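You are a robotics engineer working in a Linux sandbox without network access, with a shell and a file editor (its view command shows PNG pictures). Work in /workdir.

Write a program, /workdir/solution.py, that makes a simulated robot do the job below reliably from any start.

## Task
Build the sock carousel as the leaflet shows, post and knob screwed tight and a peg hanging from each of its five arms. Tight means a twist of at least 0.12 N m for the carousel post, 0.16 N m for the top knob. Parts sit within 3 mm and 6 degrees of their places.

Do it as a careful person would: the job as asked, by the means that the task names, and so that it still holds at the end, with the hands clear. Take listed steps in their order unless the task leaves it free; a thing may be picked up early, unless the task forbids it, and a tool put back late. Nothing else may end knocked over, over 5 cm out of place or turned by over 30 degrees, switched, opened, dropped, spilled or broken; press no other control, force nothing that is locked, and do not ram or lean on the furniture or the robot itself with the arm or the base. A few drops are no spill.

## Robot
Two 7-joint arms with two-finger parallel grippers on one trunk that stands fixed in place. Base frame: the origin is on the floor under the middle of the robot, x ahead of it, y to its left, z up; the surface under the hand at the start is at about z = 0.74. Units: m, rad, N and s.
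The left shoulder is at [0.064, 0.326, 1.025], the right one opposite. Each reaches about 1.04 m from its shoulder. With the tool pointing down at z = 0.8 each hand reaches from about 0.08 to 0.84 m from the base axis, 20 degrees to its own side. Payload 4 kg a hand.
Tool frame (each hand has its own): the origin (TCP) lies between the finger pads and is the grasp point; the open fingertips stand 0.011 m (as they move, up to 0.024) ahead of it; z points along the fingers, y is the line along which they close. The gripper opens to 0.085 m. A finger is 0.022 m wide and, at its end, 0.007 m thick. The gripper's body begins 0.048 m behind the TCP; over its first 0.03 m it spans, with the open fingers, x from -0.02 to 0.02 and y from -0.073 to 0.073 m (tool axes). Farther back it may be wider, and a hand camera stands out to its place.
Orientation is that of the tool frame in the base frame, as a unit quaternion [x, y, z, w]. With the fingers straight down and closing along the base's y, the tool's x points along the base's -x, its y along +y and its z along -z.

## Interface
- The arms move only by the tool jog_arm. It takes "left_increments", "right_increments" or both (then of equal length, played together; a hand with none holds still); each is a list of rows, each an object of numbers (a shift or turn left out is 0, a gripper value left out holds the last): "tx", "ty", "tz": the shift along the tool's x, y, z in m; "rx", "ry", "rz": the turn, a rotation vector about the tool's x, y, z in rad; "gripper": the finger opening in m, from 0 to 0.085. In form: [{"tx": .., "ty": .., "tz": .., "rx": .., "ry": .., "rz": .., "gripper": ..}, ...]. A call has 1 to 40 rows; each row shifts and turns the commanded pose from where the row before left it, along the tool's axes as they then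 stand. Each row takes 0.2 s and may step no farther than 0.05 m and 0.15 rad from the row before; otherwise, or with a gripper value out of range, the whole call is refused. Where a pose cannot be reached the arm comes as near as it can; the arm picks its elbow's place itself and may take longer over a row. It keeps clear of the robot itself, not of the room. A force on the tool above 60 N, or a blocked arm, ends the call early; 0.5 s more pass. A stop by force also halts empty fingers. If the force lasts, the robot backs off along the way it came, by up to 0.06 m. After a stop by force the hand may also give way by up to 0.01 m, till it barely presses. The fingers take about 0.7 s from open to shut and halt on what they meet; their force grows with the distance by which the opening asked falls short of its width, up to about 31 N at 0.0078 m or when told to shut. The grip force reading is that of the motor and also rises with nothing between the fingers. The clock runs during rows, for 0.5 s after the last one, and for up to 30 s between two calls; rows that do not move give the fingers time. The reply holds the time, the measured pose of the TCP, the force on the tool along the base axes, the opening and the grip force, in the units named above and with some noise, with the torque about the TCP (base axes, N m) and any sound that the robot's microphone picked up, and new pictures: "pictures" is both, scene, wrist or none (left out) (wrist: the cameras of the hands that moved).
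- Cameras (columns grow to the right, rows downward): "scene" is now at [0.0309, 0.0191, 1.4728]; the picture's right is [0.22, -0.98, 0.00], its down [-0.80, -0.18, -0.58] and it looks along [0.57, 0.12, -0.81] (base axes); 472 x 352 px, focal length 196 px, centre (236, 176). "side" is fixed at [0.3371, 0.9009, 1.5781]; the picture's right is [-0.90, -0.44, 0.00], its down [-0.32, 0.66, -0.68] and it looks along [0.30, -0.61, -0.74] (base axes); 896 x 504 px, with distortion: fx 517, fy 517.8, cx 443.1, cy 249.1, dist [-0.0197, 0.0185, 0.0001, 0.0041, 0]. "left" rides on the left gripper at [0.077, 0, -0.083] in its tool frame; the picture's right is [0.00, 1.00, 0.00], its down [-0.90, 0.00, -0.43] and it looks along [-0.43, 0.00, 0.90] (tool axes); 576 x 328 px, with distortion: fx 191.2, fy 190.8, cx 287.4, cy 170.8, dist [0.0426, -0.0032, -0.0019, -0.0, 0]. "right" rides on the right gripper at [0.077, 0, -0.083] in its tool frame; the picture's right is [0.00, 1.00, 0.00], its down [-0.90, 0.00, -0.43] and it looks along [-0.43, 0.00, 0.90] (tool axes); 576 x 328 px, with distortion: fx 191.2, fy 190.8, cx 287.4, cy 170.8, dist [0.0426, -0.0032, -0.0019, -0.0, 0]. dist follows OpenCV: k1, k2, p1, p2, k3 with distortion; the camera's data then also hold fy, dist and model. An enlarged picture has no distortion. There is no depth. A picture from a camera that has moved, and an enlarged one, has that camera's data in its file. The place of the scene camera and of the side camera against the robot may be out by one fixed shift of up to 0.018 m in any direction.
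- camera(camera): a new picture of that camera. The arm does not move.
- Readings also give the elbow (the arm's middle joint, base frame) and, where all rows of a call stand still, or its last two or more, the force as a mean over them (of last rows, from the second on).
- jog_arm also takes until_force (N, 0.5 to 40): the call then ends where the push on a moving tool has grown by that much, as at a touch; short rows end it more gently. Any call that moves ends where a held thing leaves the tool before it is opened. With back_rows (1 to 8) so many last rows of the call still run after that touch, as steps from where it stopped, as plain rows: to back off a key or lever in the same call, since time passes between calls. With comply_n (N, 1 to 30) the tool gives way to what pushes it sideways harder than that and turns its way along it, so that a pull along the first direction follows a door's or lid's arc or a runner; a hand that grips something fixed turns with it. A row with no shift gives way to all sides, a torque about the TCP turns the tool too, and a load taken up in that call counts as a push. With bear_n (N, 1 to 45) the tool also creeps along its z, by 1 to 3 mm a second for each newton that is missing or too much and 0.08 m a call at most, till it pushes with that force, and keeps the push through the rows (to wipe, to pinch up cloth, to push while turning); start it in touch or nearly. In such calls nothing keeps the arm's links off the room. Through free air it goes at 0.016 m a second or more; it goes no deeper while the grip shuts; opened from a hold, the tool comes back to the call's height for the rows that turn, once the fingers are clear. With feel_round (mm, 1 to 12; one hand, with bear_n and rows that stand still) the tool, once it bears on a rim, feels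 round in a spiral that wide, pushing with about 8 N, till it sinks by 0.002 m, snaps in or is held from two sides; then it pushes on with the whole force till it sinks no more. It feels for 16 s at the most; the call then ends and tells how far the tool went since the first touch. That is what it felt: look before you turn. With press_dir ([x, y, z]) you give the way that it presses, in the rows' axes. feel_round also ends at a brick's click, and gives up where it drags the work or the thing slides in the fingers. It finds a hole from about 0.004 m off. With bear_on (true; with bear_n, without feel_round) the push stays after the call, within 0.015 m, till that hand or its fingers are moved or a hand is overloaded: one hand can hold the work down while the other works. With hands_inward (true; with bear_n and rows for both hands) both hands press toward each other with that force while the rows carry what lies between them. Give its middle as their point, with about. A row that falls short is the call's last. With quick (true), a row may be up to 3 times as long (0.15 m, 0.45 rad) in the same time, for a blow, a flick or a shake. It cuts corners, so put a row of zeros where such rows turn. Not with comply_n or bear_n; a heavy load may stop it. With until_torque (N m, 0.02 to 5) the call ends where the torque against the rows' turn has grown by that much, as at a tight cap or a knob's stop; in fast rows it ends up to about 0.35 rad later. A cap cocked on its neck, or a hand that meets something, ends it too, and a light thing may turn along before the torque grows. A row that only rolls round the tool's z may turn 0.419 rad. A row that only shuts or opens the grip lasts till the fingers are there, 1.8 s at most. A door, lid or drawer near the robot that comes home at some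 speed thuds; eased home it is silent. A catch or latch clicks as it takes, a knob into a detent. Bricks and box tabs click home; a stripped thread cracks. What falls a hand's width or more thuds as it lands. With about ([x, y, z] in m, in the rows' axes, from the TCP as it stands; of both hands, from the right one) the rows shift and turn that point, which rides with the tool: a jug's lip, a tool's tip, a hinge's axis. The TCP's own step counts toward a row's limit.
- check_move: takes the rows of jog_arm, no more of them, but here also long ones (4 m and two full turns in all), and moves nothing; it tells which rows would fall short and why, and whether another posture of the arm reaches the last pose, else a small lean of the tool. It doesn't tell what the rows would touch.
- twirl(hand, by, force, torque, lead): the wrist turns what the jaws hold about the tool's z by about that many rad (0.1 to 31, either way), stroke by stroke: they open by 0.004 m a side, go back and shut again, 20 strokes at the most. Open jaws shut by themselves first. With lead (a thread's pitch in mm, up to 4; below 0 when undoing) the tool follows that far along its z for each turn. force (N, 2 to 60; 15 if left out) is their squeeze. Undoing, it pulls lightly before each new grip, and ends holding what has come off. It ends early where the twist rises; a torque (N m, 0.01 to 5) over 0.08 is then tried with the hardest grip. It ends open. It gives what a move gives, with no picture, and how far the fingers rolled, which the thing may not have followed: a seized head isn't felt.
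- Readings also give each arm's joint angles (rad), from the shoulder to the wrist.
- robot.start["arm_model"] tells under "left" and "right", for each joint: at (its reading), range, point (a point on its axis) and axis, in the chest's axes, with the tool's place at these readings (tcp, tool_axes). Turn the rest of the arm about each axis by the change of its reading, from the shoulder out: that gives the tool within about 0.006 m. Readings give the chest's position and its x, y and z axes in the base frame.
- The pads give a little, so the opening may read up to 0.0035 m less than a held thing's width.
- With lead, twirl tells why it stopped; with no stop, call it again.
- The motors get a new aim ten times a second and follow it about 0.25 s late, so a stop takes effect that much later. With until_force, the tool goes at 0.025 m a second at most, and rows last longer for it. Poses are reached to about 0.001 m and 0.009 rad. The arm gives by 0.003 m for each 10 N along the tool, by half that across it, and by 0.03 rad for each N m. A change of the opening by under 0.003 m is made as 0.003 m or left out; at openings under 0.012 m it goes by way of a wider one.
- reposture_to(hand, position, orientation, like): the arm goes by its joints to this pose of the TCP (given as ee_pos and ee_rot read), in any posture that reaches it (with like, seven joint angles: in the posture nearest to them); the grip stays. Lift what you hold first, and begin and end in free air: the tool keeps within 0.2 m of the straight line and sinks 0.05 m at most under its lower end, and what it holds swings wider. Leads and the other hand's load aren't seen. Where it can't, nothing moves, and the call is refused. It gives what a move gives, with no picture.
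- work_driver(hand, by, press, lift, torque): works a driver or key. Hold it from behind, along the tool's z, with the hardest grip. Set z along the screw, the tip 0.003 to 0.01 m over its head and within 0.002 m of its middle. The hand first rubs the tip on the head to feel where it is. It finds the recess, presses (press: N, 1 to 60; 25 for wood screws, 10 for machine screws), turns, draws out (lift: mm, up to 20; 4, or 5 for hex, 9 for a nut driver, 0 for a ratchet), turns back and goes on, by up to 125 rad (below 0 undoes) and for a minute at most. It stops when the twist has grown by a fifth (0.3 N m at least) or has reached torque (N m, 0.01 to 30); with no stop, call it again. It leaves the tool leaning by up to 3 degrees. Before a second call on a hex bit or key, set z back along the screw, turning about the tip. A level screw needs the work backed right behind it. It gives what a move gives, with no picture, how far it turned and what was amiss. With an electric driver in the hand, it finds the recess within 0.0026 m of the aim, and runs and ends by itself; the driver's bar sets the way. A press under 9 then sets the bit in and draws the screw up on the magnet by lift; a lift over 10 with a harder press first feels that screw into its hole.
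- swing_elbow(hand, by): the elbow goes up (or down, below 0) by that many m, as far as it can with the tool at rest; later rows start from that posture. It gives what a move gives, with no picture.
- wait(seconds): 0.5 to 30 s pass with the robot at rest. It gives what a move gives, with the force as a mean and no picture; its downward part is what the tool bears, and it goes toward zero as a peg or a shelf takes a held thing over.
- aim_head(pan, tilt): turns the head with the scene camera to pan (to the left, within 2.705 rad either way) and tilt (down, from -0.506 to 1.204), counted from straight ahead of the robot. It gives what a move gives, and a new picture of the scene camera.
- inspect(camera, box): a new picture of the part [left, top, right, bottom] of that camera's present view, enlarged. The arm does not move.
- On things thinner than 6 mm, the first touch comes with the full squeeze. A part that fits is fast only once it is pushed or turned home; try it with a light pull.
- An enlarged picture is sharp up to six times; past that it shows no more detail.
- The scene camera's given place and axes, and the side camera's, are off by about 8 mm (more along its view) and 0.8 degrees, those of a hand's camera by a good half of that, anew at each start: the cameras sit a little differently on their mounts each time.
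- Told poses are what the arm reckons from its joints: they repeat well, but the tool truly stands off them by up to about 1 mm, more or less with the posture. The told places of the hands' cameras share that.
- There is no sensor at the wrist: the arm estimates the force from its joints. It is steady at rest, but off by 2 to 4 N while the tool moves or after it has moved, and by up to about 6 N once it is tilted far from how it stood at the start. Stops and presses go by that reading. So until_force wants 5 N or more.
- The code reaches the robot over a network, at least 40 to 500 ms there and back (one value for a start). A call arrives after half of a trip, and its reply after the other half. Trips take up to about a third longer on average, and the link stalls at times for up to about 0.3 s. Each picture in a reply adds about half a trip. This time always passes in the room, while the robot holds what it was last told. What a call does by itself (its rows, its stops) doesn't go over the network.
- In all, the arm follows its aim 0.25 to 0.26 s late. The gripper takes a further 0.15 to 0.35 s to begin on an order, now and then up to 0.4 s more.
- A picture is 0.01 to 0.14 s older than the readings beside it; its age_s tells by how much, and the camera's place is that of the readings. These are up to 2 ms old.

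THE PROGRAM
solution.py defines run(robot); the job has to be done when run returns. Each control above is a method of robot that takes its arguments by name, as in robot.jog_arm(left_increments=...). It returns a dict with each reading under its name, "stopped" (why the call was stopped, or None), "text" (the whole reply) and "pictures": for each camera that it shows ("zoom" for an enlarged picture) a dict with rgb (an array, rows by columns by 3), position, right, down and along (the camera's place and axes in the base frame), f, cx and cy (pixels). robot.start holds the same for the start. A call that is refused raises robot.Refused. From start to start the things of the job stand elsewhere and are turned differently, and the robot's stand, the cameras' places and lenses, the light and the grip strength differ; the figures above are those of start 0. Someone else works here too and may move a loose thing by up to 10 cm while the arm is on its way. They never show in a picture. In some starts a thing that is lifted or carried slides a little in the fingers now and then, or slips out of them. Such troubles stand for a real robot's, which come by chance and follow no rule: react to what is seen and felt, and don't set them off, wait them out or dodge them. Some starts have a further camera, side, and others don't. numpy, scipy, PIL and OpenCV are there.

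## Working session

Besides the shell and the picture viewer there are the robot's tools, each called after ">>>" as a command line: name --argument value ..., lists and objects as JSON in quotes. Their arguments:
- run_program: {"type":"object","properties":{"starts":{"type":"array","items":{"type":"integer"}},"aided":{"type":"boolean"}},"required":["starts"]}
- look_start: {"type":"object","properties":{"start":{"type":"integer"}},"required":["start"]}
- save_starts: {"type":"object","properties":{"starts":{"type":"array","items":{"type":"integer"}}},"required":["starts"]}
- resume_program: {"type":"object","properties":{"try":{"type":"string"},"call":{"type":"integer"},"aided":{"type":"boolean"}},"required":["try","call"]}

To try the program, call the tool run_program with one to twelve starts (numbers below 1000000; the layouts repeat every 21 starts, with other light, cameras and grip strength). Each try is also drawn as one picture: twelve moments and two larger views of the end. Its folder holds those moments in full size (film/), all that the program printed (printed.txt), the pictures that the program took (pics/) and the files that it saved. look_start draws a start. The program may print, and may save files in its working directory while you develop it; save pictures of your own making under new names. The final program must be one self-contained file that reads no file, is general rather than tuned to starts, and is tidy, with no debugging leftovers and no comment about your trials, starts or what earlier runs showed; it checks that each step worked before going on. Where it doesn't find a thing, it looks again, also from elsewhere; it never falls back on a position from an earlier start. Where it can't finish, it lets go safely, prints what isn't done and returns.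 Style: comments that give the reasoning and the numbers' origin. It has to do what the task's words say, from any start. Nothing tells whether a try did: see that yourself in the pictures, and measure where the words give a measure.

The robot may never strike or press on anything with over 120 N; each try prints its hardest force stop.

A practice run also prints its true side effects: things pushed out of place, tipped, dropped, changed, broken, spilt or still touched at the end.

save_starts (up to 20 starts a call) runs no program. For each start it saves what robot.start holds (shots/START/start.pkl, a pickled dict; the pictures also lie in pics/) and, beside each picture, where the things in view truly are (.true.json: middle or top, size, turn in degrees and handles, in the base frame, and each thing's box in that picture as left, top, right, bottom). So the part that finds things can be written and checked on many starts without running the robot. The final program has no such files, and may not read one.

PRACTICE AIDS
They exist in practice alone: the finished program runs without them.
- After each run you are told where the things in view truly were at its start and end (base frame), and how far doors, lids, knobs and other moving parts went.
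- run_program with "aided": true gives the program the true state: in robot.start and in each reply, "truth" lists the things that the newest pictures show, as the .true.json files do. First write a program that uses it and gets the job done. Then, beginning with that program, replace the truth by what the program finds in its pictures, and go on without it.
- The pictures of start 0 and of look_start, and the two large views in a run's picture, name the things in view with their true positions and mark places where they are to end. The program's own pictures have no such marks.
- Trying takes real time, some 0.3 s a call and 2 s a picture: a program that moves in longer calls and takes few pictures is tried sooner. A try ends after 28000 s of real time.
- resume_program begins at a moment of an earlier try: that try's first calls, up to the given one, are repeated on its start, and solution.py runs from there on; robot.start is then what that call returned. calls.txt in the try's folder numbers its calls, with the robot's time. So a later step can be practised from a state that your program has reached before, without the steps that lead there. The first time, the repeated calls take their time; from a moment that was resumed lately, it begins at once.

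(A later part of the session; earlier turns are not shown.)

```bash
cd /workdir; cat src/00_head* src/10_geo* src/20_parts*
```

```text
"""Builds the sock carousel."""

import copy
import functools
import itertools
from collections import namedtuple

import cv2
import numpy as np
from scipy import ndimage
from scipy.optimize import least_squares
from scipy.spatial import KDTree
from scipy.spatial.transform import Rotation

# ---------------------------------------------------------------- frames and solids

MM = 0.001
UP = np.array([0.0, 0.0, 1.0])


def turn(rotvec):
    return Rotation.from_rotvec(rotvec).as_matrix()


def about_x(angle):
    return turn([angle, 0, 0])


def about_y(angle):
    return turn([0, angle, 0])


def about_z(angle):
    return turn([0, 0, angle])


def unit(v):
    v = np.asarray(v, float)
    return v / np.maximum(np.linalg.norm(v, axis=-1, keepdims=True), 1e-12)


def wrap(angle, period=2 * np.pi):
    return (angle + period / 2) % period - period / 2


def heading(v):
    return np.arctan2(v[1], v[0])


def angle_between(a, b):
    return np.arccos(np.clip(unit(a) @ unit(b), -1, 1))


def least_turn(a, b):
    """The smallest rotation that takes direction a to direction b."""
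    return turn(unit(np.cross(a, b)) * angle_between(a, b))


class Pose:
    """A rigid frame. a @ b chains two frames; a(points) maps points out of frame a."""

    def __init__(self, p=(0, 0, 0), R=np.eye(3)):
        self.p, self.R = np.array(p, float), np.array(R, float)

    def __matmul__(self, other):
        return Pose(self(other.p), self.R @ other.R)

    def __call__(self, points):
        return np.asarray(points) @ self.R.T + self.p

    def inv(self):
        return Pose(-self.R.T @ self.p, self.R.T)

    def shifted(self, by):
        return Pose(self.p + by, self.R)

    def turned(self, R, pivot):
        return Pose(R @ (self.p - pivot) + pivot, R @ self.R)

    def gap(self, other):
        """Distance and angle to another frame."""
        return np.linalg.norm(self.p - other.p), Rotation.from_matrix(self.R.T @ other.R).magnitude()

    def toward(self, other, share):
        rotvec = Rotation.from_matrix(self.R.T @ other.R).as_rotvec()
        return Pose(self.p + share * (other.p - self.p), self.R @ turn(share * rotvec))


def line_marks(a, b, spacing=2 * MM):
    """Points along a straight edge, each with the edge's direction."""
    a, b = np.asarray(a, float), np.asarray(b, float)
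    n = max(2, int(np.linalg.norm(b - a) / spacing))
    return a + np.outer((np.arange(n) + 0.5) / n, b - a), np.tile(unit(b - a), (n, 1))


def circle_marks(centre, radius, n=None):
    n = n or int(np.clip(2 * np.pi * radius / (2 * MM), 24, 90))
    a = np.arange(n) * 2 * np.pi / n
    out = np.column_stack([np.cos(a), np.sin(a), 0 * a])
    return centre + radius * out, np.cross(UP, out)


class Round:
    """A cylinder or cone about an upright axis through (x, 0), bored or not. Sizes in mm.

    A blunt one meets its neighbours at so flat an angle that it shows no edges; a fillet rounds its top edge.
    """

    def __init__(self, z0, z1, r0, r1=None, x=0.0, bore=0.0, blunt=False, fillet=0.0):
        self.z0, self.z1, self.r0, self.bore, self.fillet = z0 * MM, z1 * MM, r0 * MM, bore * MM, fillet * MM
        self.r1 = self.r0 if r1 is None else r1 * MM
        self.foot = np.array([x * MM, 0, 0])
        self.rims = [(self.foot + self.z0 * UP, self.r0), (self.foot + self.z1 * UP, self.r1)]
        self.hull = np.vstack([circle_marks(*rim)[0] for rim in self.rims])
        self.blunt = blunt

    def distance(self, P):
        r, z = np.hypot(P[..., 0] - self.foot[0], P[..., 1]), P[..., 2]
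        radial = np.maximum(r - np.interp(z, [self.z0, self.z1], [self.r0, self.r1]),
                            self.bore - r if self.bore else -1.0)
        rounding = self.fillet * (z > (self.z0 + self.z1) / 2)
        radial, axial = radial + rounding, np.maximum(self.z0 - z, z - self.z1) + rounding
        return (np.hypot(np.maximum(radial, 0), np.maximum(axial, 0)) + np.minimum(np.maximum(radial, axial), 0)
                - rounding)

    def edges(self):
        """Points, directions and two ways out of the solid, for each fixed edge."""
        for centre, radius in self.rims[:0 if self.blunt else 1 if self.fillet else 2]:
            P, T = circle_marks(centre, radius)
            yield P, T, np.cross(T, UP), np.cross(T, UP)
            if self.bore:
                P, T = circle_marks(centre, self.bore)
                yield P, T, np.cross(UP, T), np.cross(UP, T)

    def outline(self, eye):
        """The lines along which the mantle and the fillet turn away from the eye."""
        if self.fillet:
            P, T = circle_marks(self.foot + (self.z1 - self.fillet) * UP, self.r1 - self.fillet)
            normal = unit(np.cross(T, eye - P))
            normal *= np.sign(normal[:, 2:])
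            outer = (normal * np.cross(T, UP)).sum(axis=1) > 0
            yield (P + self.fillet * normal)[outer], T[outer]
        v = eye - self.foot
        radius = self.r0 + (self.r1 - self.r0) * (v[2] - self.z0) / (self.z1 - self.z0)
        if self.blunt or abs(radius) >= np.hypot(v[0], v[1]):
            return
        half = np.arccos(radius / np.hypot(v[0], v[1]))
        for a in (heading(v) - half, heading(v) + half):
            out = np.array([np.cos(a), np.sin(a), 0])
            bottom, top = [centre + r * out for centre, r in self.rims]
            yield line_marks(bottom, top - self.fillet * UP)

    def skin(self, spacing):
        corners = np.array([[self.bore, self.z0], [self.r0, self.z0], [self.r1, self.z1], [self.bore, self.z1]])
        rings = np.unique(np.vstack([np.linspace(a, b, int(np.linalg.norm(b - a) / spacing) + 2)
                                     for a, b in zip(corners, corners[1:])]), axis=0)
        return np.vstack([circle_marks(self.foot + z * UP, r, int(2 * np.pi * r / spacing) + 6)[0] for r, z in rings])


class Block:
    """A box between two corners, in mm."""

    def __init__(self, x, y, z):
        self.lo, self.hi = np.sort(np.array([x, y, z], float) * MM, axis=1).T
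        self.hull = np.array(list(itertools.product(*zip(self.lo, self.hi))))

    def distance(self, P):
        d = np.maximum(self.lo - P, P - self.hi)
        return np.linalg.norm(np.maximum(d, 0), axis=-1) + np.minimum(d.max(axis=-1), 0)

    def edges(self):
        for a, b in itertools.combinations(self.hull, 2):
            if np.count_nonzero(a != b) == 1:
                P, T = line_marks(a, b)
                ways = np.diag(np.sign(a - (self.lo + self.hi) / 2))[a == b]
                yield P, T, np.tile(ways[0], (len(P), 1)), np.tile(ways[1], (len(P), 1))

    def outline(self, eye):
        return ()

    def skin(self, spacing):
        axes = [np.linspace(a, b, max(2, int(np.ceil((b - a) / spacing)) + 1)) for a, b in zip(self.lo, self.hi)]
        P = np.array(list(itertools.product(*axes)))
        return P[self.distance(P) > -1e-6]


class Shape:
    """A union of solids.

    marks are further edges in its surface; holes are the dark openings in its flat faces, each an
    outline and the way it faces; grain is the spacing of the points that stand for it as an obstacle.
    """

    def __init__(self, solids, marks=(), holes=(), grain=5 * MM):
        self.solids, self.holes = solids, holes
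        P, T, one, other = map(np.vstack, zip(*[e for s in solids for e in s.edges()]))
        # An edge that is buried in another solid, or flush with it, does not show.
        shows = np.minimum(self.distance(P + 0.3 * MM * one), self.distance(P + 0.3 * MM * other)) > 0.1 * MM
        self.marks = [(P[shows], T[shows])] + list(marks)
        self.hull = np.vstack([s.hull for s in solids])
        self.middle = (self.hull.min(axis=0) + self.hull.max(axis=0)) / 2
        self.radius = np.linalg.norm(self.hull - self.middle, axis=1).max()
        skin = np.vstack([s.skin(grain) for s in solids])
        self.skin = skin[self.distance(skin) > -0.1 * MM]

    def distance(self, P):
        return np.min([s.distance(P) for s in self.solids], axis=0)

    def hides(self, P, eye, margin, reach=0.2):
        """Which points have the shape between themselves and the eye (traced in growing steps)."""
        steps = np.geomspace(0.7 * MM, reach, 36)
        return self.distance(P[:, None] + steps[:, None] * unit(eye - P)[:, None]).min(axis=1) < margin

    def contours(self, eye):
        """Edge points and directions that an eye in the shape's frame can see."""
        P, T = map(np.vstack, zip(*self.marks, *[line for s in self.solids for line in s.outline(eye)]))
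        seen = ~self.hides(P, eye, -0.12 * MM, 2 * self.radius)
        return P[seen], T[seen]

# ---------------------------------------------------------------- the things
# Sizes are in mm, measured on enlarged pictures and between the jaws. Every part has its z upward
# as it sits in the finished carousel, and its origin in the face that it sits on.

TABLE = 0.74
FIFTH = 2 * np.pi / 5
SOCKET_RADIUS, EYE_RADIUS = 18 * MM, 98 * MM  # hub axis to tenon, and tenon to the middle of the eye

Rest = namedtuple("Rest", "name pose period")
Pinch = namedtuple("Pinch", "point across width cost")
# Pinches that cost this much are no good for mounting a part. They fetch what lies close to a fixture, or
# crosswise far out, where the tool has to lean outward to reach.
MAKESHIFT = 4.0


class Kind:
    """A sort of thing: its shape, its colour, the ways it can lie, and where it can be pinched."""

    def __init__(self, name, shape, colour, rests, pinches=()):
        self.name, self.shape, self.colour, self.pinches = name, shape, colour, pinches
        self.nose = shape.hull[:, 2].min() * UP  # the end that goes in first
        self.rests = {}
        for rest, R, period, lift in rests:
            # Put its middle over the origin and its lowest point on whatever it lies on.
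            p = -R @ shape.middle
            p[2] = lift * MM - (shape.hull @ R[2]).min()
            self.rests[rest] = Rest(rest, Pose(p, R), period)
        self.stops = [name for name in self.rests if name in ("upright", "lying", "on edge")]  # how it may be laid down

    def headings(self, rest):
        """The headings to try in a search: steps that move its ends by about 7 mm."""
        return np.arange(0, self.rests[rest].period + 1e-6, min(7 * MM / self.shape.radius, 0.2))


def rest(name, R=np.eye(3), period=360, lift=0):
    """period: the turn in degrees after which it looks the same again (0 if round)."""
    return name, R, np.radians(period), lift


def pinches_across(point, direction, width, cost=0.0):
    return [Pinch(np.array(point) * MM, sign * direction, width * MM, cost) for sign in (1, -1)]


def pinches_round(z, width, cost=0.0, angles=range(0, 180, 15)):
    """A round thing can be pinched across any diameter."""
    return [p for a in np.radians(angles) for p in pinches_across((0, 0, z), about_z(a)[:, 1], width, cost)]


def ring(z, radius, x=0.0):
    return circle_marks(np.array([x, 0, z]) * MM, radius * MM)


def polygon_marks(corners):
    return [line_marks(a, b) for a, b in zip(corners, np.roll(corners, 1, axis=0))]


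def tipped(degrees):
    return about_y(np.radians(degrees))


OVER = about_x(np.pi)
SOCKETS = [np.array([[10.7, -4.2, 25], [25.3, -4.2, 25], [25.3, 4.2, 25], [10.7, 4.2, 25]]) * MM
           @ about_z(k * FIFTH).T for k in range(5)]
PEG_TAPER = [np.array([[-6.1, y, -40.5], [-3, y, -56], [3, y, -56], [6.1, y, -40.5]]) * MM for y in (-4, 4)]

FOOT = Kind("foot", Shape(
    [Round(0, 9.6, 79.7), Round(9.6, 22, 79.7, 28, blunt=True), Round(22, 28.5, 14),
     Round(28.5, 41, 4), Round(41, 42, 4, 3)], grain=8 * MM),
    "dark", [rest("upright", period=0)], pinches_round(35, 8))

POST = Kind("post", Shape(
    [Round(0, 15, 14), Round(15, 16, 14, 13), Round(16, 111, 10), Round(111, 125, 15), Round(125, 171, 4.5),
     Round(171, 182.9, 3.85), Round(182.9, 184, 3.85, 2.85)]),
    "metal", [rest("upright", period=0), rest("lying", tipped(89.5))],
    # Its weight is centred 75 mm up the shaft; the collar is for turning it.
    [p for z in (75, 62, 88, 48) for p in pinches_round(z, 20, abs(z - 75) / 30, [0])] + pinches_round(120, 30, 3)
    + pinches_round(75, 20, 1, (-24, -12, 12, 24)))
HIGHLIGHT = Round(2, 170, 2)  # the bright streak along the post

HUB = Kind("hub", Shape(
    [Round(0, 24.3, 29), Round(24.3, 25, 29, 28.3)],
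    marks=[ring(25, 5.5), ring(0, 5.5)] + [m for corners in SOCKETS for m in polygon_marks(corners)],
    holes=[(corners, UP) for corners in SOCKETS] + [(ring(25, 5)[0], UP), (ring(0, 5)[0], -UP)]),
    "teal", [rest("upright", period=72), rest("lying", tipped(90)), rest("upside down", OVER, 0)],
    pinches_round(16, 58))

ARM = Kind("arm", Shape(
    [Block((-7, 87), (-6, 6), (0, 12)), Round(0, 12, 13, x=98, bore=9), Block((-7, 7), (-3.75, 3.75), (-18, 0))]),
    "white", [rest("upright", tipped(9.8)), rest("on rails", lift=4),
              rest("on its left", tipped(-3.8) @ about_x(-np.pi / 2)),
              rest("on its right", tipped(-3.8) @ about_x(np.pi / 2)), rest("upside down", OVER)],
    [p for x in (15, 24, 34, 48, 68) for axis in np.eye(3)[1:] for p in pinches_across((x, 0, 7), axis, 12, (x - 15) / 50)]
    + [p for roll in (-0.42, 0.42) for p in pinches_across((20, 0, 6), about_x(roll)[:, 1], 14.5, MAKESHIFT)])

DISC = Kind("disc", Shape(
    [Round(0, 9.3, 26.7), Round(9.3, 10, 26.7, 26)], marks=[ring(10, 6)], holes=[(ring(10, 5.5)[0], UP)]),
    "teal", [rest("upright", period=0)], pinches_round(7, 53.4))

KNOB = Kind("knob", Shape(
    [Round(0, 24, 15.8, fillet=4)], marks=[ring(0, 4.7)], holes=[(ring(0, 4.5)[0], -UP)]),
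    "orange", [rest("upright", period=0), rest("lying", tipped(90)), rest("upside down", OVER, 0)],
    pinches_round(16, 32))

PEG = Kind("peg", Shape(
    [Round(0, 12.5, 12.8), Block((-6.1, 6.1), (-4, 4), (-40.5, 0)), Block((-3, 3), (-4, 4), (-56, -40.5))],
    marks=[m for corners in PEG_TAPER for m in polygon_marks(corners)[1:]]),
    "orange", [rest("lying", tipped(80) @ about_z(np.pi / 2)), rest("on edge", tipped(80)),
               rest("upside down", OVER, 0), rest("in the rack", period=0, lift=6)],
    pinches_round(7, 25.6) + [p for z in (-18, -30) for axis, width in zip(np.eye(3), (12.2, 8))
                              for p in pinches_across((0, 0, z), axis, width, MAKESHIFT)])
# From end to end as it lies, level with the tip of its tail.
PEG.pinches += [p for lie in ("lying", "on edge") for back in [PEG.rests[lie].pose.inv()]
                for p in pinches_across(back([0.8 * MM, 0, 7 * MM]) / MM, back.R[:, 0], 69.5, MAKESHIFT)]

PEG_HEAD = Kind("peg's head", Shape(PEG.shape.solids[:1]), "orange", [])

# The space that the finished carousel takes up, however its hub is turned.
FINISHED = Kind("carousel", Shape([Round(0, 225, 30), Round(134, 203, 130)], grain=10 * MM), None, [])

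RACK_HOLES = [np.array([42 * k, 0, 62]) * MM for k in range(-2, 3)]
RACK = Kind("rack", Shape(
    [Block((-112, 112), (-20, 20), (54, 62))] + [Block((s * 100, s * 110), (-35, 35), (0, 54)) for s in (1, -1)],
    holes=[(circle_marks(centre, 8 * MM)[0], UP) for centre in RACK_HOLES], grain=6 * MM),
    "wood", [rest("upright", period=180)])

HOLDER = Kind("holder", Shape([Block((-35, 35), (-35, 35), (0, 25))], marks=[ring(25, 14.5)],
                              holes=[(ring(25, 12)[0], UP)], grain=6 * MM), "wood", [rest("upright", period=90)])

RAILS = Kind("rails", Shape(
    [Block((-100, 100), (s * 17.5, s * 27.5), (0, 22)) for s in (1, -1)]
    + [Block((s * 83, s * 97), (-17.5, 17.5), (0, 8)) for s in (1, -1)], grain=6 * MM),
    "wood", [rest("upright", period=180)])

LEAFLET, HEM = [Kind("leaflet", Shape([Block((0, 2), (-210, 210), (0, height))], grain=10 * MM), None,
                     [rest("upright", tipped(29.5))]) for height in (340, 60)]


class Thing:
    """One thing on the table or in the carousel, as last seen."""

    def __init__(self, kind, pose, rest=None, score=0.0):
        self.kind, self.shape, self.pose, self.rest, self.score = kind, kind.shape, pose, rest, score

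    @classmethod
    def lying(cls, kind, rest, spot, yaw):
        return cls(kind, Pose([spot[0], spot[1], TABLE], about_z(yaw)) @ kind.rests[rest].pose, rest)

    @property
    def middle(self):
        return self.pose(self.shape.middle)

    @property
    def skin(self):
        return self.pose(self.shape.skin)

    def distance(self, points):
        return self.shape.distance(self.pose.inv()(points))


def fingertip(opening):
    """How far the fingertips stand ahead of the TCP: 11 mm when open, more as the 57 mm links swing in."""
    sine = 0.6575 - (0.085 - opening) / 2 / 0.05715
    return 0.011 + 0.0531 * (np.sqrt(1 - sine ** 2) - 0.7534)


@functools.cache
def gripper_shapes(opening_mm):
    """The gripper in its tool frame: the part that its own camera sees, and the whole of it."""
    tip, y = fingertip(opening_mm * MM) / MM, opening_mm / 2
    front = [Block((-20, 20), (-73, 73), (-85, -62)), Block((-20, 20), (-30, 30), (-62, -48))]
    for s in (1, -1):
        front += [Block((-11, 11), (s * y, s * (y + 7.5)), (tip - 7, tip)),
                  Block((-11, 11), (s * y, s * (y + 14)), (tip - 39, tip - 6)),
                  Block((-16, 16), (s * y, s * min(y + 38, 76)), (tip - 55, tip - 39)),
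                  Block((-20, 20), (s * y, s * min(y + 58, 76)), (-62, tip - 50))]
    back = [Round(-360, -85, 46), Block((-56, 0), (-15, 15), (-120, -82)),
            Block((0, 100), (-25, 25), (-128, -81)), Block((0, 87), (-46, 46), (-205, -135))]
    return Shape(front, grain=0.1), Shape(front + back, grain=0.1)
```

```bash
cd /workdir; cat src/30_vision.py
```

```text
# ---------------------------------------------------------------- seeing
# Things are first found by matching their silhouettes in a plan view, then measured by sliding the
# edges of their models onto the edges in the picture.

CELL = 2 * MM  # pixel size of the plan view
PLAN_HEIGHT = TABLE + 0.012  # about the middle of a lying part
PLAN_CORNER, PLAN_SIZE = np.array([0.2, -0.66]), (430, 700)  # the table within the robot's reach


def ramp(value, zero, one):
    return np.clip((value - zero) / (one - zero), 0, 1).astype(np.float32)


def disc_kernel(radius):
    return cv2.getStructuringElement(cv2.MORPH_ELLIPSE, (2 * radius + 1, 2 * radius + 1))


def grown(mask, pixels):
    return cv2.dilate(mask, disc_kernel(pixels))


def sample(image, uv):
    return cv2.remap(image, uv.astype(np.float32), None, cv2.INTER_LINEAR, borderMode=cv2.BORDER_REPLICATE)


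def edge_field(image, full):
    """Edge strength (1 from a gradient of `full` on) as a vector at twice the edge's angle.

    Doubling the angle makes dark-to-light and light-to-dark edges alike, and the product of two
    such fields rewards parallel edges while clutter cancels out.
    """
    g = np.atleast_3d(cv2.Scharr(image, cv2.CV_32F, 1, 0) + 1j * cv2.Scharr(image, cv2.CV_32F, 0, 1)) / 32
    doubled = (g * g).mean(axis=2)
    strength = np.sqrt(np.abs(doubled)) + 1e-9
    doubled *= np.minimum(strength / full, 1) / strength ** 2
    return np.dstack([doubled.real, doubled.imag]).astype(np.float32)


class Camera:
    """A pinhole camera; size is rows by columns."""

    def __init__(self, pose, f, centre, size):
        self.pose, self.f, self.centre, self.size = pose, f, np.array(centre, float), size

    def project(self, points):
        local = self.pose.inv()(points)
        return self.f * local[..., :2] / np.maximum(local[..., 2:], 1e-3) + self.centre

    def on_plane(self, uv, z):
        ray = np.concatenate([(uv - self.centre) / self.f, np.ones_like(uv[..., :1])], axis=-1) @ self.pose.R.T
        return self.pose.p + ray * (z - self.pose.p[2]) / np.minimum(ray[..., 2:], -1e-3)

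    def pixel(self, point):
        """The size of a pixel at that point."""
        return max(self.pose.inv()(point)[2], 0.02) / self.f

    def shows(self, uv, border=3):
        return ((uv >= border) & (uv < np.array(self.size[::-1]) - border)).all(axis=-1)

    def cropped(self, low, high):
        return Camera(self.pose, self.f, self.centre - low, tuple(np.subtract(high, low)[::-1]))

    def silhouette(self, solids, holes, pose):
        """What these solids cover in the picture. With holes None, their bores count as covered too."""
        def filled(*outlines):
            image = np.zeros(np.multiply(self.size, 2), np.uint8)
            for points in outlines:
                uv = np.clip(2 * self.project(pose(points)) + 0.5, -1e5, 1e5)
                cv2.fillConvexPoly(image, cv2.convexHull(np.round(uv * 8).astype(np.int32)), 1, shift=3)
            return image

        bored = [s for s in solids if holes is not None and getattr(s, "bore", 0)]
        image = filled(*[s.hull for s in solids if s not in bored])
        for s in bored:
            through = [filled(circle_marks(centre, s.bore)[0]) for centre, _ in s.rims]
            image |= filled(s.hull) & ~(through[0] & through[1])
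        if holes:
            eye = pose.inv()(self.pose.p)
            image &= ~filled(*[points for points, facing in holes if (eye - points[0]) @ facing > 0])
        return cv2.resize(image.astype(np.float32), self.size[::-1], interpolation=cv2.INTER_AREA)


class View:
    """An enlarged, and so undistorted, picture of a hand's camera."""

    def __init__(self, picture, hand):
        self.hand, self.f, self.centre = hand, picture["f"], (picture["cx"], picture["cy"])
        # The picture's axes are given more finely than the tool's quaternion.
        self.tool = Pose(hand.pose.p, picture_pose(picture).R @ hand.mount.R.T)
        self.front = gripper_shapes(round(hand.opening / MM))[0]
        self.held = [hand.held] if hand.load else []
        # In logarithms a colour cast or a change of exposure is a mere offset.
        self.log = cv2.GaussianBlur(np.log(picture["rgb"].astype(np.float32) + 15), (0, 0), 0.7)

    @property
    def camera(self):
        return Camera(self.tool @ self.hand.lens, self.f, self.centre, self.log.shape[:2])

    def edges(self, shape, pose, hiders=()):
        """The model's edge points and directions (in its own frame) that this picture can show."""
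        camera = self.camera
        P, T = shape.contours(pose.inv()(camera.pose.p))
        seen = camera.shows(camera.project(pose(P)))
        for other, where in [(self.front, self.tool)] + [(t.shape, t.pose) for t in hiders]:
            if seen.any():
                margin = 0.3 * MM if other is self.front else -0.3 * MM
                seen[seen] = ~other.hides((where.inv() @ pose)(P[seen]), where.inv()(camera.pose.p), margin)
        return P[seen], T[seen]

    def hidden(self, thing, behind):
        """Whether a good part of a thing lies behind another."""
        back = behind.pose.inv()
        return behind.shape.hides(back(thing.skin), back(self.camera.pose.p), 0).mean() > 0.3

    def seek_edges(self, P, T, reach):
        """For world points on model edges: pixels, edge normals, pixels to the picture's edge, its strength."""
        camera = self.camera
        uv = camera.project(P)
        along = unit(camera.project(P + 1e-4 * T) - uv)
        normal = along[:, ::-1] * [1, -1]
        t = np.arange(-reach - 2, reach + 2.01, 0.5)
        profile = np.mean([sample(self.log, (uv + k * along)[:, None] + t[:, None] * normal[:, None])
                           for k in (-2, -1, 0, 1, 2)], axis=0)
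        g = np.linalg.norm(ndimage.gaussian_filter1d(profile, 1.4, axis=1, order=1), axis=2) * 2
        peak = (g[:, 1:-1] >= g[:, 2:]) & (g[:, 1:-1] >= g[:, :-2]) & (np.abs(t[1:-1]) <= reach)
        # A near edge is preferred to a strong one.
        merit = peak * np.sqrt(g[:, 1:-1]) * np.exp(-0.5 * (t[1:-1] / (0.6 * reach)) ** 2)
        i, k = np.arange(len(uv)), merit.argmax(axis=1) + 1
        a, b, c = g[i, k - 1], g[i, k], g[i, k + 1]
        offset = t[k] + 0.5 * np.clip(0.5 * (a - c) / np.minimum(a - 2 * b + c, -1e-9), -0.5, 0.5)
        return uv, normal, offset, ramp(b, 0.012, 0.04) * peak.any(axis=1)


def picture_pose(picture):
    axes = np.column_stack([picture["right"], picture["down"], picture["along"]])
    return Pose(picture["position"], Rotation.from_matrix(axes).as_matrix())


Fit = namedtuple("Fit", "pose support count")


def fit(views, shape, pose, spread, axes=np.eye(3), reach=3 * MM, hiders=()):
    """Moves a model until its edges lie on those of the pictures.

    spread is how far it may be off: shifts in mm and turns in degrees, along and about `axes`.
    support is the share of its edge points that ended on an edge, count their number.
    """
    sigma = np.maximum(np.r_[np.multiply(spread[:3], MM), np.radians(spread[3:])], 1e-6)
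    guess, x, support = pose, np.zeros(6), np.zeros(0)
    for step, share in enumerate((1, 0.7, 0.45, 0.3, 0.15, 0, 0)):
        if step in (0, 3):
            edges = [view.edges(shape, pose, hiders) for view in views]
        rows, misses, weights, scales, near = [], [], [], [], []
        for view, (P, T) in zip(views, edges):
            if len(P) < 5:
                continue
            camera, P, pivot = view.camera, pose(P), pose(shape.middle)
            pixel = camera.pixel(P.mean(axis=0))
            pixels = max(share * reach / pixel, 2.5)
            uv, normal, offset, strength = view.seek_edges(P, T @ pose.R.T, pixels)
            moves = [a + 0 * P for a in axes.T] + [np.cross(a, P - pivot) for a in axes.T]
            rows.append(np.column_stack([((camera.project(P + 1e-5 * m) - uv) * normal).sum(axis=1) / 1e-5
                                         for m in moves]) * pixel)
            misses.append(offset * pixel)
            weights.append(strength)
            scales.append(np.full(len(P), max(pixels / 3.5, 0.7) * pixel))
            near.append(strength * (np.abs(offset) < max(1.2, 0.35 * MM / pixel)))
        if not rows:
            return Fit(guess, 0.0, 0)
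        J, miss, weight, scale, support = map(np.concatenate, (rows, misses, weights, scales, near))
        dx = np.zeros(6)
        for _ in range(6):
            # Neighbouring points err together, so each counts as if it were four times as uncertain.
            w = weight / (1 + ((miss - J @ dx) / scale) ** 2) ** 2 / (4 * np.maximum(scale, 0.15 * MM)) ** 2
            dx = np.linalg.solve(J.T @ (J * w[:, None]) + np.diag(sigma ** -2), J.T @ (w * miss) - x / sigma ** 2)
        x += dx
        pose = guess.turned(turn(axes @ x[3:]), guess(shape.middle)).shifted(axes @ x[:3])
    return Fit(pose, float(support.mean()), len(support))


def search(view, shape, pose, spread, axes=np.eye(3), hiders=()):
    """Like fit, for a model that may be far off: tries poses in ever narrower clouds first."""
    camera, random = view.camera, np.random.default_rng(0)
    P, T = view.edges(shape, pose, hiders)
    if len(P) < 12:
        return Fit(pose, 0.0, 0)
    every = max(1, len(P) // 120)
    P, T, pivot = pose(P[::every]), T[::every] @ pose.R.T, pose(shape.middle)
    pixel = camera.pixel(P.mean(axis=0))
    field = edge_field(view.log, 0.04)
    span = np.r_[np.multiply(spread[:3], MM), np.radians(spread[3:])]
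    best, tries = np.zeros((1, 6)), 720 if max(spread) < 7 else 3600
    for share, blur in ((1, 1.2 * MM), (0.25, 0.6 * MM), (0.08, 0.3 * MM)):
        x = np.vstack([best, np.repeat(best, tries // len(best), axis=0)
                       + share * span * random.uniform(-1, 1, (tries, 6))])
        R = turn(x[:, 3:] @ axes.T).transpose(0, 2, 1)
        points = (P - pivot) @ R + pivot + (x[:, :3] @ axes.T)[:, None]
        uv = camera.project(points)
        a, b = np.moveaxis(unit(camera.project(points + 1e-4 * T @ R) - uv), -1, 0)
        seen = sample(cv2.GaussianBlur(field, (0, 0), max(blur / pixel, 0.7)), uv)
        score = ((seen[..., 0] * (b * b - a * a) - seen[..., 1] * 2 * a * b) * camera.shows(uv)).mean(axis=1)
        best = x[np.argsort(-score)[:24]]
    pose = pose.turned(turn(axes @ best[0, 3:]), pivot).shifted(axes @ best[0, :3])
    return fit([view], shape, pose, spread, axes, 1 * MM, hiders)


class Plan:
    """A view redrawn as from straight above, with a map for each colour."""

    def __init__(self, view, hiders=()):
        self.view, eye = view, view.camera
        # The picture's columns run along the base's y and its rows along x.
        above = Pose(eye.pose.p, [[0, 1, 0], [1, 0, 0], [0, 0, -1]])
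        self.camera = Camera(above, (above.p[2] - PLAN_HEIGHT) / CELL, (above.p[:2] - PLAN_CORNER)[::-1] / CELL,
                             PLAN_SIZE)
        grid = np.dstack(np.meshgrid(np.arange(PLAN_SIZE[1]), np.arange(PLAN_SIZE[0]))).astype(float)
        uv = eye.project(self.camera.on_plane(grid, PLAN_HEIGHT))
        self.pixel = eye.pixel(eye.on_plane(np.array(eye.size[::-1]) / 2, PLAN_HEIGHT))
        self.log = sample(cv2.GaussianBlur(view.log, (0, 0), max(0.3 * CELL / self.pixel, 0.3)), uv)
        self.seen = eye.shows(uv, 1) * (1 - sample(grown(eye.silhouette(view.front.solids, None, view.tool), 4), uv))
        self.seen = self.seen.astype(np.float32)
        for thing in hiders:
            self.hide(thing)

        # Against the grey table, which fills most of any picture, log(R/G) is about 0.55 for the orange
        # plastic, 0.23 for the wood and -0.8 for the teal; log(B/G) is -0.55, -0.37 and 0.
        table = np.median(self.log[self.seen > 0.5], axis=0) if self.seen.max() > 0.5 else np.zeros(3)
        tint = self.log - table.astype(np.float32)
        red, blue, self.light = tint[..., 0] - tint[..., 1], tint[..., 2] - tint[..., 1], tint.mean(axis=2)
        self.grey = ramp(np.hypot(red, blue), 0.2, 0.12)
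        orange = ramp(red + 0.5 * blue, 0.09, 0.17)
        teal = ramp(red, -0.16, -0.3)
        # The hub's sockets are teal too, but far darker than its top.
        teal *= ramp(self.light - grown(np.where(teal > 0.5, self.light, -9), 6), -0.7, -0.4)
        # White is what stands out from the bare table around it.
        bare = self.grey * self.seen * (self.light > -0.55) + np.float32(1e-6)
        filled = cv2.blur(self.light * bare, (31, 31)) / cv2.blur(bare, (31, 31))
        filled = np.where(bare > 0.5, self.light, filled)
        level = cv2.medianBlur(np.uint8(np.clip(filled * 100 + 128, 0, 255)), 31) / np.float32(100) - 1.28
        white = ramp(self.light - level, 0.06, 0.22) * self.grey
        # Bare metal is as grey as the table but for a highlight, which may lie off its middle.
        self.maps = {"orange": orange, "teal": teal, "white": white, "metal": grown(white, 3),
                     "wood": ramp(blue, -0.1, -0.2) * (1 - orange) * ramp(red, 0.02, 0.08),
                     "dark": ramp(self.light, -0.15, -0.35) * self.grey}
        self.covered = grown(np.maximum(np.maximum(orange, teal), white), 1)

    def open_to(self, colour):
        """Where a thing of that colour would show: parts may lie on the wood and hide it."""
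        return self.seen * (1 - self.covered) if colour == "wood" else self.seen

    def hide(self, thing):
        self.seen *= 1 - grown(self.camera.silhouette(thing.shape.solids, None, thing.pose), 2)

    def window(self, thing):
        """A small window round a thing: its top left corner, the silhouette, the coloured part, and a ring outside."""
        uv = self.camera.project(thing.pose(thing.shape.hull))
        low, high = np.floor(uv.min(axis=0)).astype(int) - 9, np.ceil(uv.max(axis=0)).astype(int) + 9
        camera = self.camera.cropped(low, high)
        whole = camera.silhouette(thing.shape.solids, thing.shape.holes, thing.pose)
        if thing.kind is POST:
            return low, whole, camera.silhouette([HIGHLIGHT], (), thing.pose), grown(whole, 8) - grown(whole, 4)
        inside = whole
        if thing.kind is ARM:
            # Only its upper face is brighter than the table: where it overlaps itself, raised.
            inside = np.minimum(whole, camera.silhouette(thing.shape.solids, (), thing.pose.shifted(10 * MM * UP)))
        return low, whole, inside, grown(whole, 3) - grown(whole, 1)

    @staticmethod
    def patch(image, low, size):
        return cv2.warpAffine(image, np.array([[1.0, 0, -low[0]], [0, 1, -low[1]]]), size[::-1])

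    def agreement(self, thing):
        """The share of a thing that is in view, how much of that has its colour, and how much around it."""
        low, whole, inside, around = self.window(thing)
        seen, usable, colour = [self.patch(image, low, whole.shape) for image in (
            self.seen, self.open_to(thing.kind.colour), self.maps[thing.kind.colour])]

        def share(region):
            return (region * usable * colour).sum() / ((region * usable).sum() + 1e-6)

        in_view, coloured = (inside * seen).sum() / inside.sum(), share(inside)
        if thing.kind is ARM:
            # A bright streak is no arm without the ring.
            ring_only = self.camera.cropped(low, low + whole.shape[::-1]).silhouette(ARM.shape.solids[1:2], (), thing.pose)
            coloured = np.sqrt(coloured * share(inside * ring_only))
        return in_view, coloured, share(around)

    def matches(self, kind, rest, low, high, yaws, scorer):
        """For each heading, the best score and place of a silhouette whose middle lies in that box."""
        spot = self.camera.on_plane((low + high) / 2, PLAN_HEIGHT)
        for yaw in yaws:
            thing = Thing.lying(kind, rest, spot, yaw)
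            corner, *templates = self.window(thing)
            size = tuple(np.add(templates[0].shape, (high - low)[::-1]))

            def correlate(image, template, corner=corner - (high - low) // 2, size=size):
                return cv2.matchTemplate(self.patch(image, corner, size), template, cv2.TM_CCORR)

            scores = scorer(correlate, *templates)
            shift = (np.array(np.unravel_index(scores.argmax(), scores.shape)) - ((high - low) // 2)[::-1]) * CELL
            # What stands higher than the plan's plane moves less than its image there.
            shift *= (self.camera.pose.p[2] - thing.middle[2]) / (self.camera.pose.p[2] - PLAN_HEIGHT)
            yield scores.max(), Thing.lying(kind, rest, spot[:2] + shift, yaw)

    def best_match(self, *arguments):
        return max(self.matches(*arguments), key=lambda match: match[0])

    def rematch(self, thing, yaws, scorer):
        """A silhouette changes with its place in the picture, so a match from a wide box is made again."""
        middle = self.camera.project(thing.middle).astype(int)
        return self.best_match(thing.kind, thing.rest, middle - 12, middle + 12, yaws, scorer)

    def find_coloured(self, colour, choices):
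        """Explains the patches of one colour one after the other; yields the plausible readings of each."""
        left = self.maps[colour] * self.open_to(colour)
        vote = (2 * self.maps[colour] - 1) * self.open_to(colour)

        def scorer(correlate, whole, inside, around):
            return correlate(vote, inside) - 0.5 * correlate(left, around)

        areas = [self.window(Thing.lying(kind, rest, self.camera.pose.p, 0))[1].sum() for kind, rest in choices]
        patches = grown(np.uint8(left > 0.5), 7 if colour == "wood" else 2)
        count, labels, boxes, _ = cv2.connectedComponentsWithStats(patches)
        for label in range(1, count):
            low, high = boxes[label, :2], boxes[label, :2] + boxes[label, 2:4]
            # A patch far larger than the things themselves is the wooden floor.
            while 0.45 * min(areas) < left[labels == label].sum() < 6 * max(areas):
                readings = [self.best_match(kind, rest, low, high, kind.headings(rest), scorer) for kind, rest in choices]
                best, thing = max(readings, key=lambda match: match[0])
                if best < 0.2 * min(areas):
                    break
                yield [t for gain, t in readings if gain > 0.6 * best and np.linalg.norm(t.middle - thing.middle) < 0.03]
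                spent = grown(self.camera.silhouette(thing.shape.solids, thing.shape.holes, thing.pose), 1)
                left *= 1 - spent
                vote -= spent * np.maximum(vote, 0)

    def extent(self):
        rows, columns = np.nonzero(self.seen > 0.5)
        return np.array([columns.min(), rows.min()]), np.array([columns.max(), rows.max()])

    def find_grey(self, kind, rest, count):
        """The likeliest places of a thing without a colour of its own, by its outline and its brightness."""
        field = edge_field(self.log, 0.05) * (1 - grown(1 - self.seen * self.grey, 2))[..., None]
        vote = self.maps[kind.colour] * self.seen

        def scorer(correlate, whole, inside, around):
            outline = edge_field(cv2.GaussianBlur(whole, (0, 0), 0.7), 0.4)
            return (correlate(field, outline) / np.abs(outline).sum()
                    + correlate(vote, inside / inside.sum() - around / around.sum()))

        yaws, found = kind.headings(rest), []
        matches = sorted(zip(self.matches(kind, rest, *self.extent(), yaws, scorer), yaws), key=lambda m: -m[0][0])
        for (score, thing), yaw in matches:
            if len(found) < count and score > 0.6 and all(
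                    np.linalg.norm(thing.pose.p - other.pose.p) > 0.04 for other in found):
                found.append(self.rematch(thing, yaw + np.radians([-2, 0, 2]), scorer)[1])
        return found

    def find_leaflet(self):
        """The leaflet's lower hem: a long strip that is brighter than the table before and beside it."""
        def slopes(image):
            return np.dstack([cv2.Scharr(image, cv2.CV_32F, dx, 1 - dx) / 32 for dx in (0, 1)])

        field = np.clip(slopes(self.light), -0.15, 0.15) * (1 - grown(1 - self.seen, 2))[..., None]

        def scorer(correlate, whole, inside, around):
            rim = slopes(cv2.GaussianBlur(whole, (0, 0), 1.5))
            # The strip's top edge is no edge of the leaflet.
            rim[..., 0] = np.maximum(rim[..., 0], 0)
            return correlate(field, rim)

        # It is set up to face the robot.
        yaws = np.radians(np.arange(-45, 46, 3))
        score, hem = self.rematch(self.best_match(HEM, "upright", *self.extent(), yaws, scorer)[1], yaws, scorer)
        return Thing(LEAFLET, hem.pose, "upright", score)


def fit_lens(mount, sightings, guess):
    """The camera's place on the tool, from where one point was seen (camera frame) at several tool poses.

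    Also gives that point, and by how much each sighting misses it across the line of sight.
    """
    # The mount is off by some millimetres and half a degree; the point's height over the table is known.
    sigma = np.array([6 * MM] * 3 + [0.006] * 3 + [30 * MM, 30 * MM, 0.7 * MM])

    def solution(x):
        lens, point = mount @ Pose(x[:3], turn(x[3:6])), guess + x[6:]
        errors = np.array([least_turn(seen, UP) @ ((tool @ lens).inv()(point) - seen) for tool, seen in sightings])
        return lens, point, errors

    def residuals(x):
        # Across the line of sight the arm's own error counts most; along it, the error of the apparent size.
        return np.r_[(solution(x * sigma)[2] / [0.3 * MM, 0.3 * MM, 2 * MM]).ravel(), x]

    x = least_squares(residuals, np.zeros(9)).x
    lens, point, errors = solution(least_squares(residuals, x, loss="cauchy", f_scale=2).x * sigma)
    return lens, point, np.linalg.norm(errors[:, :2], axis=1)
```

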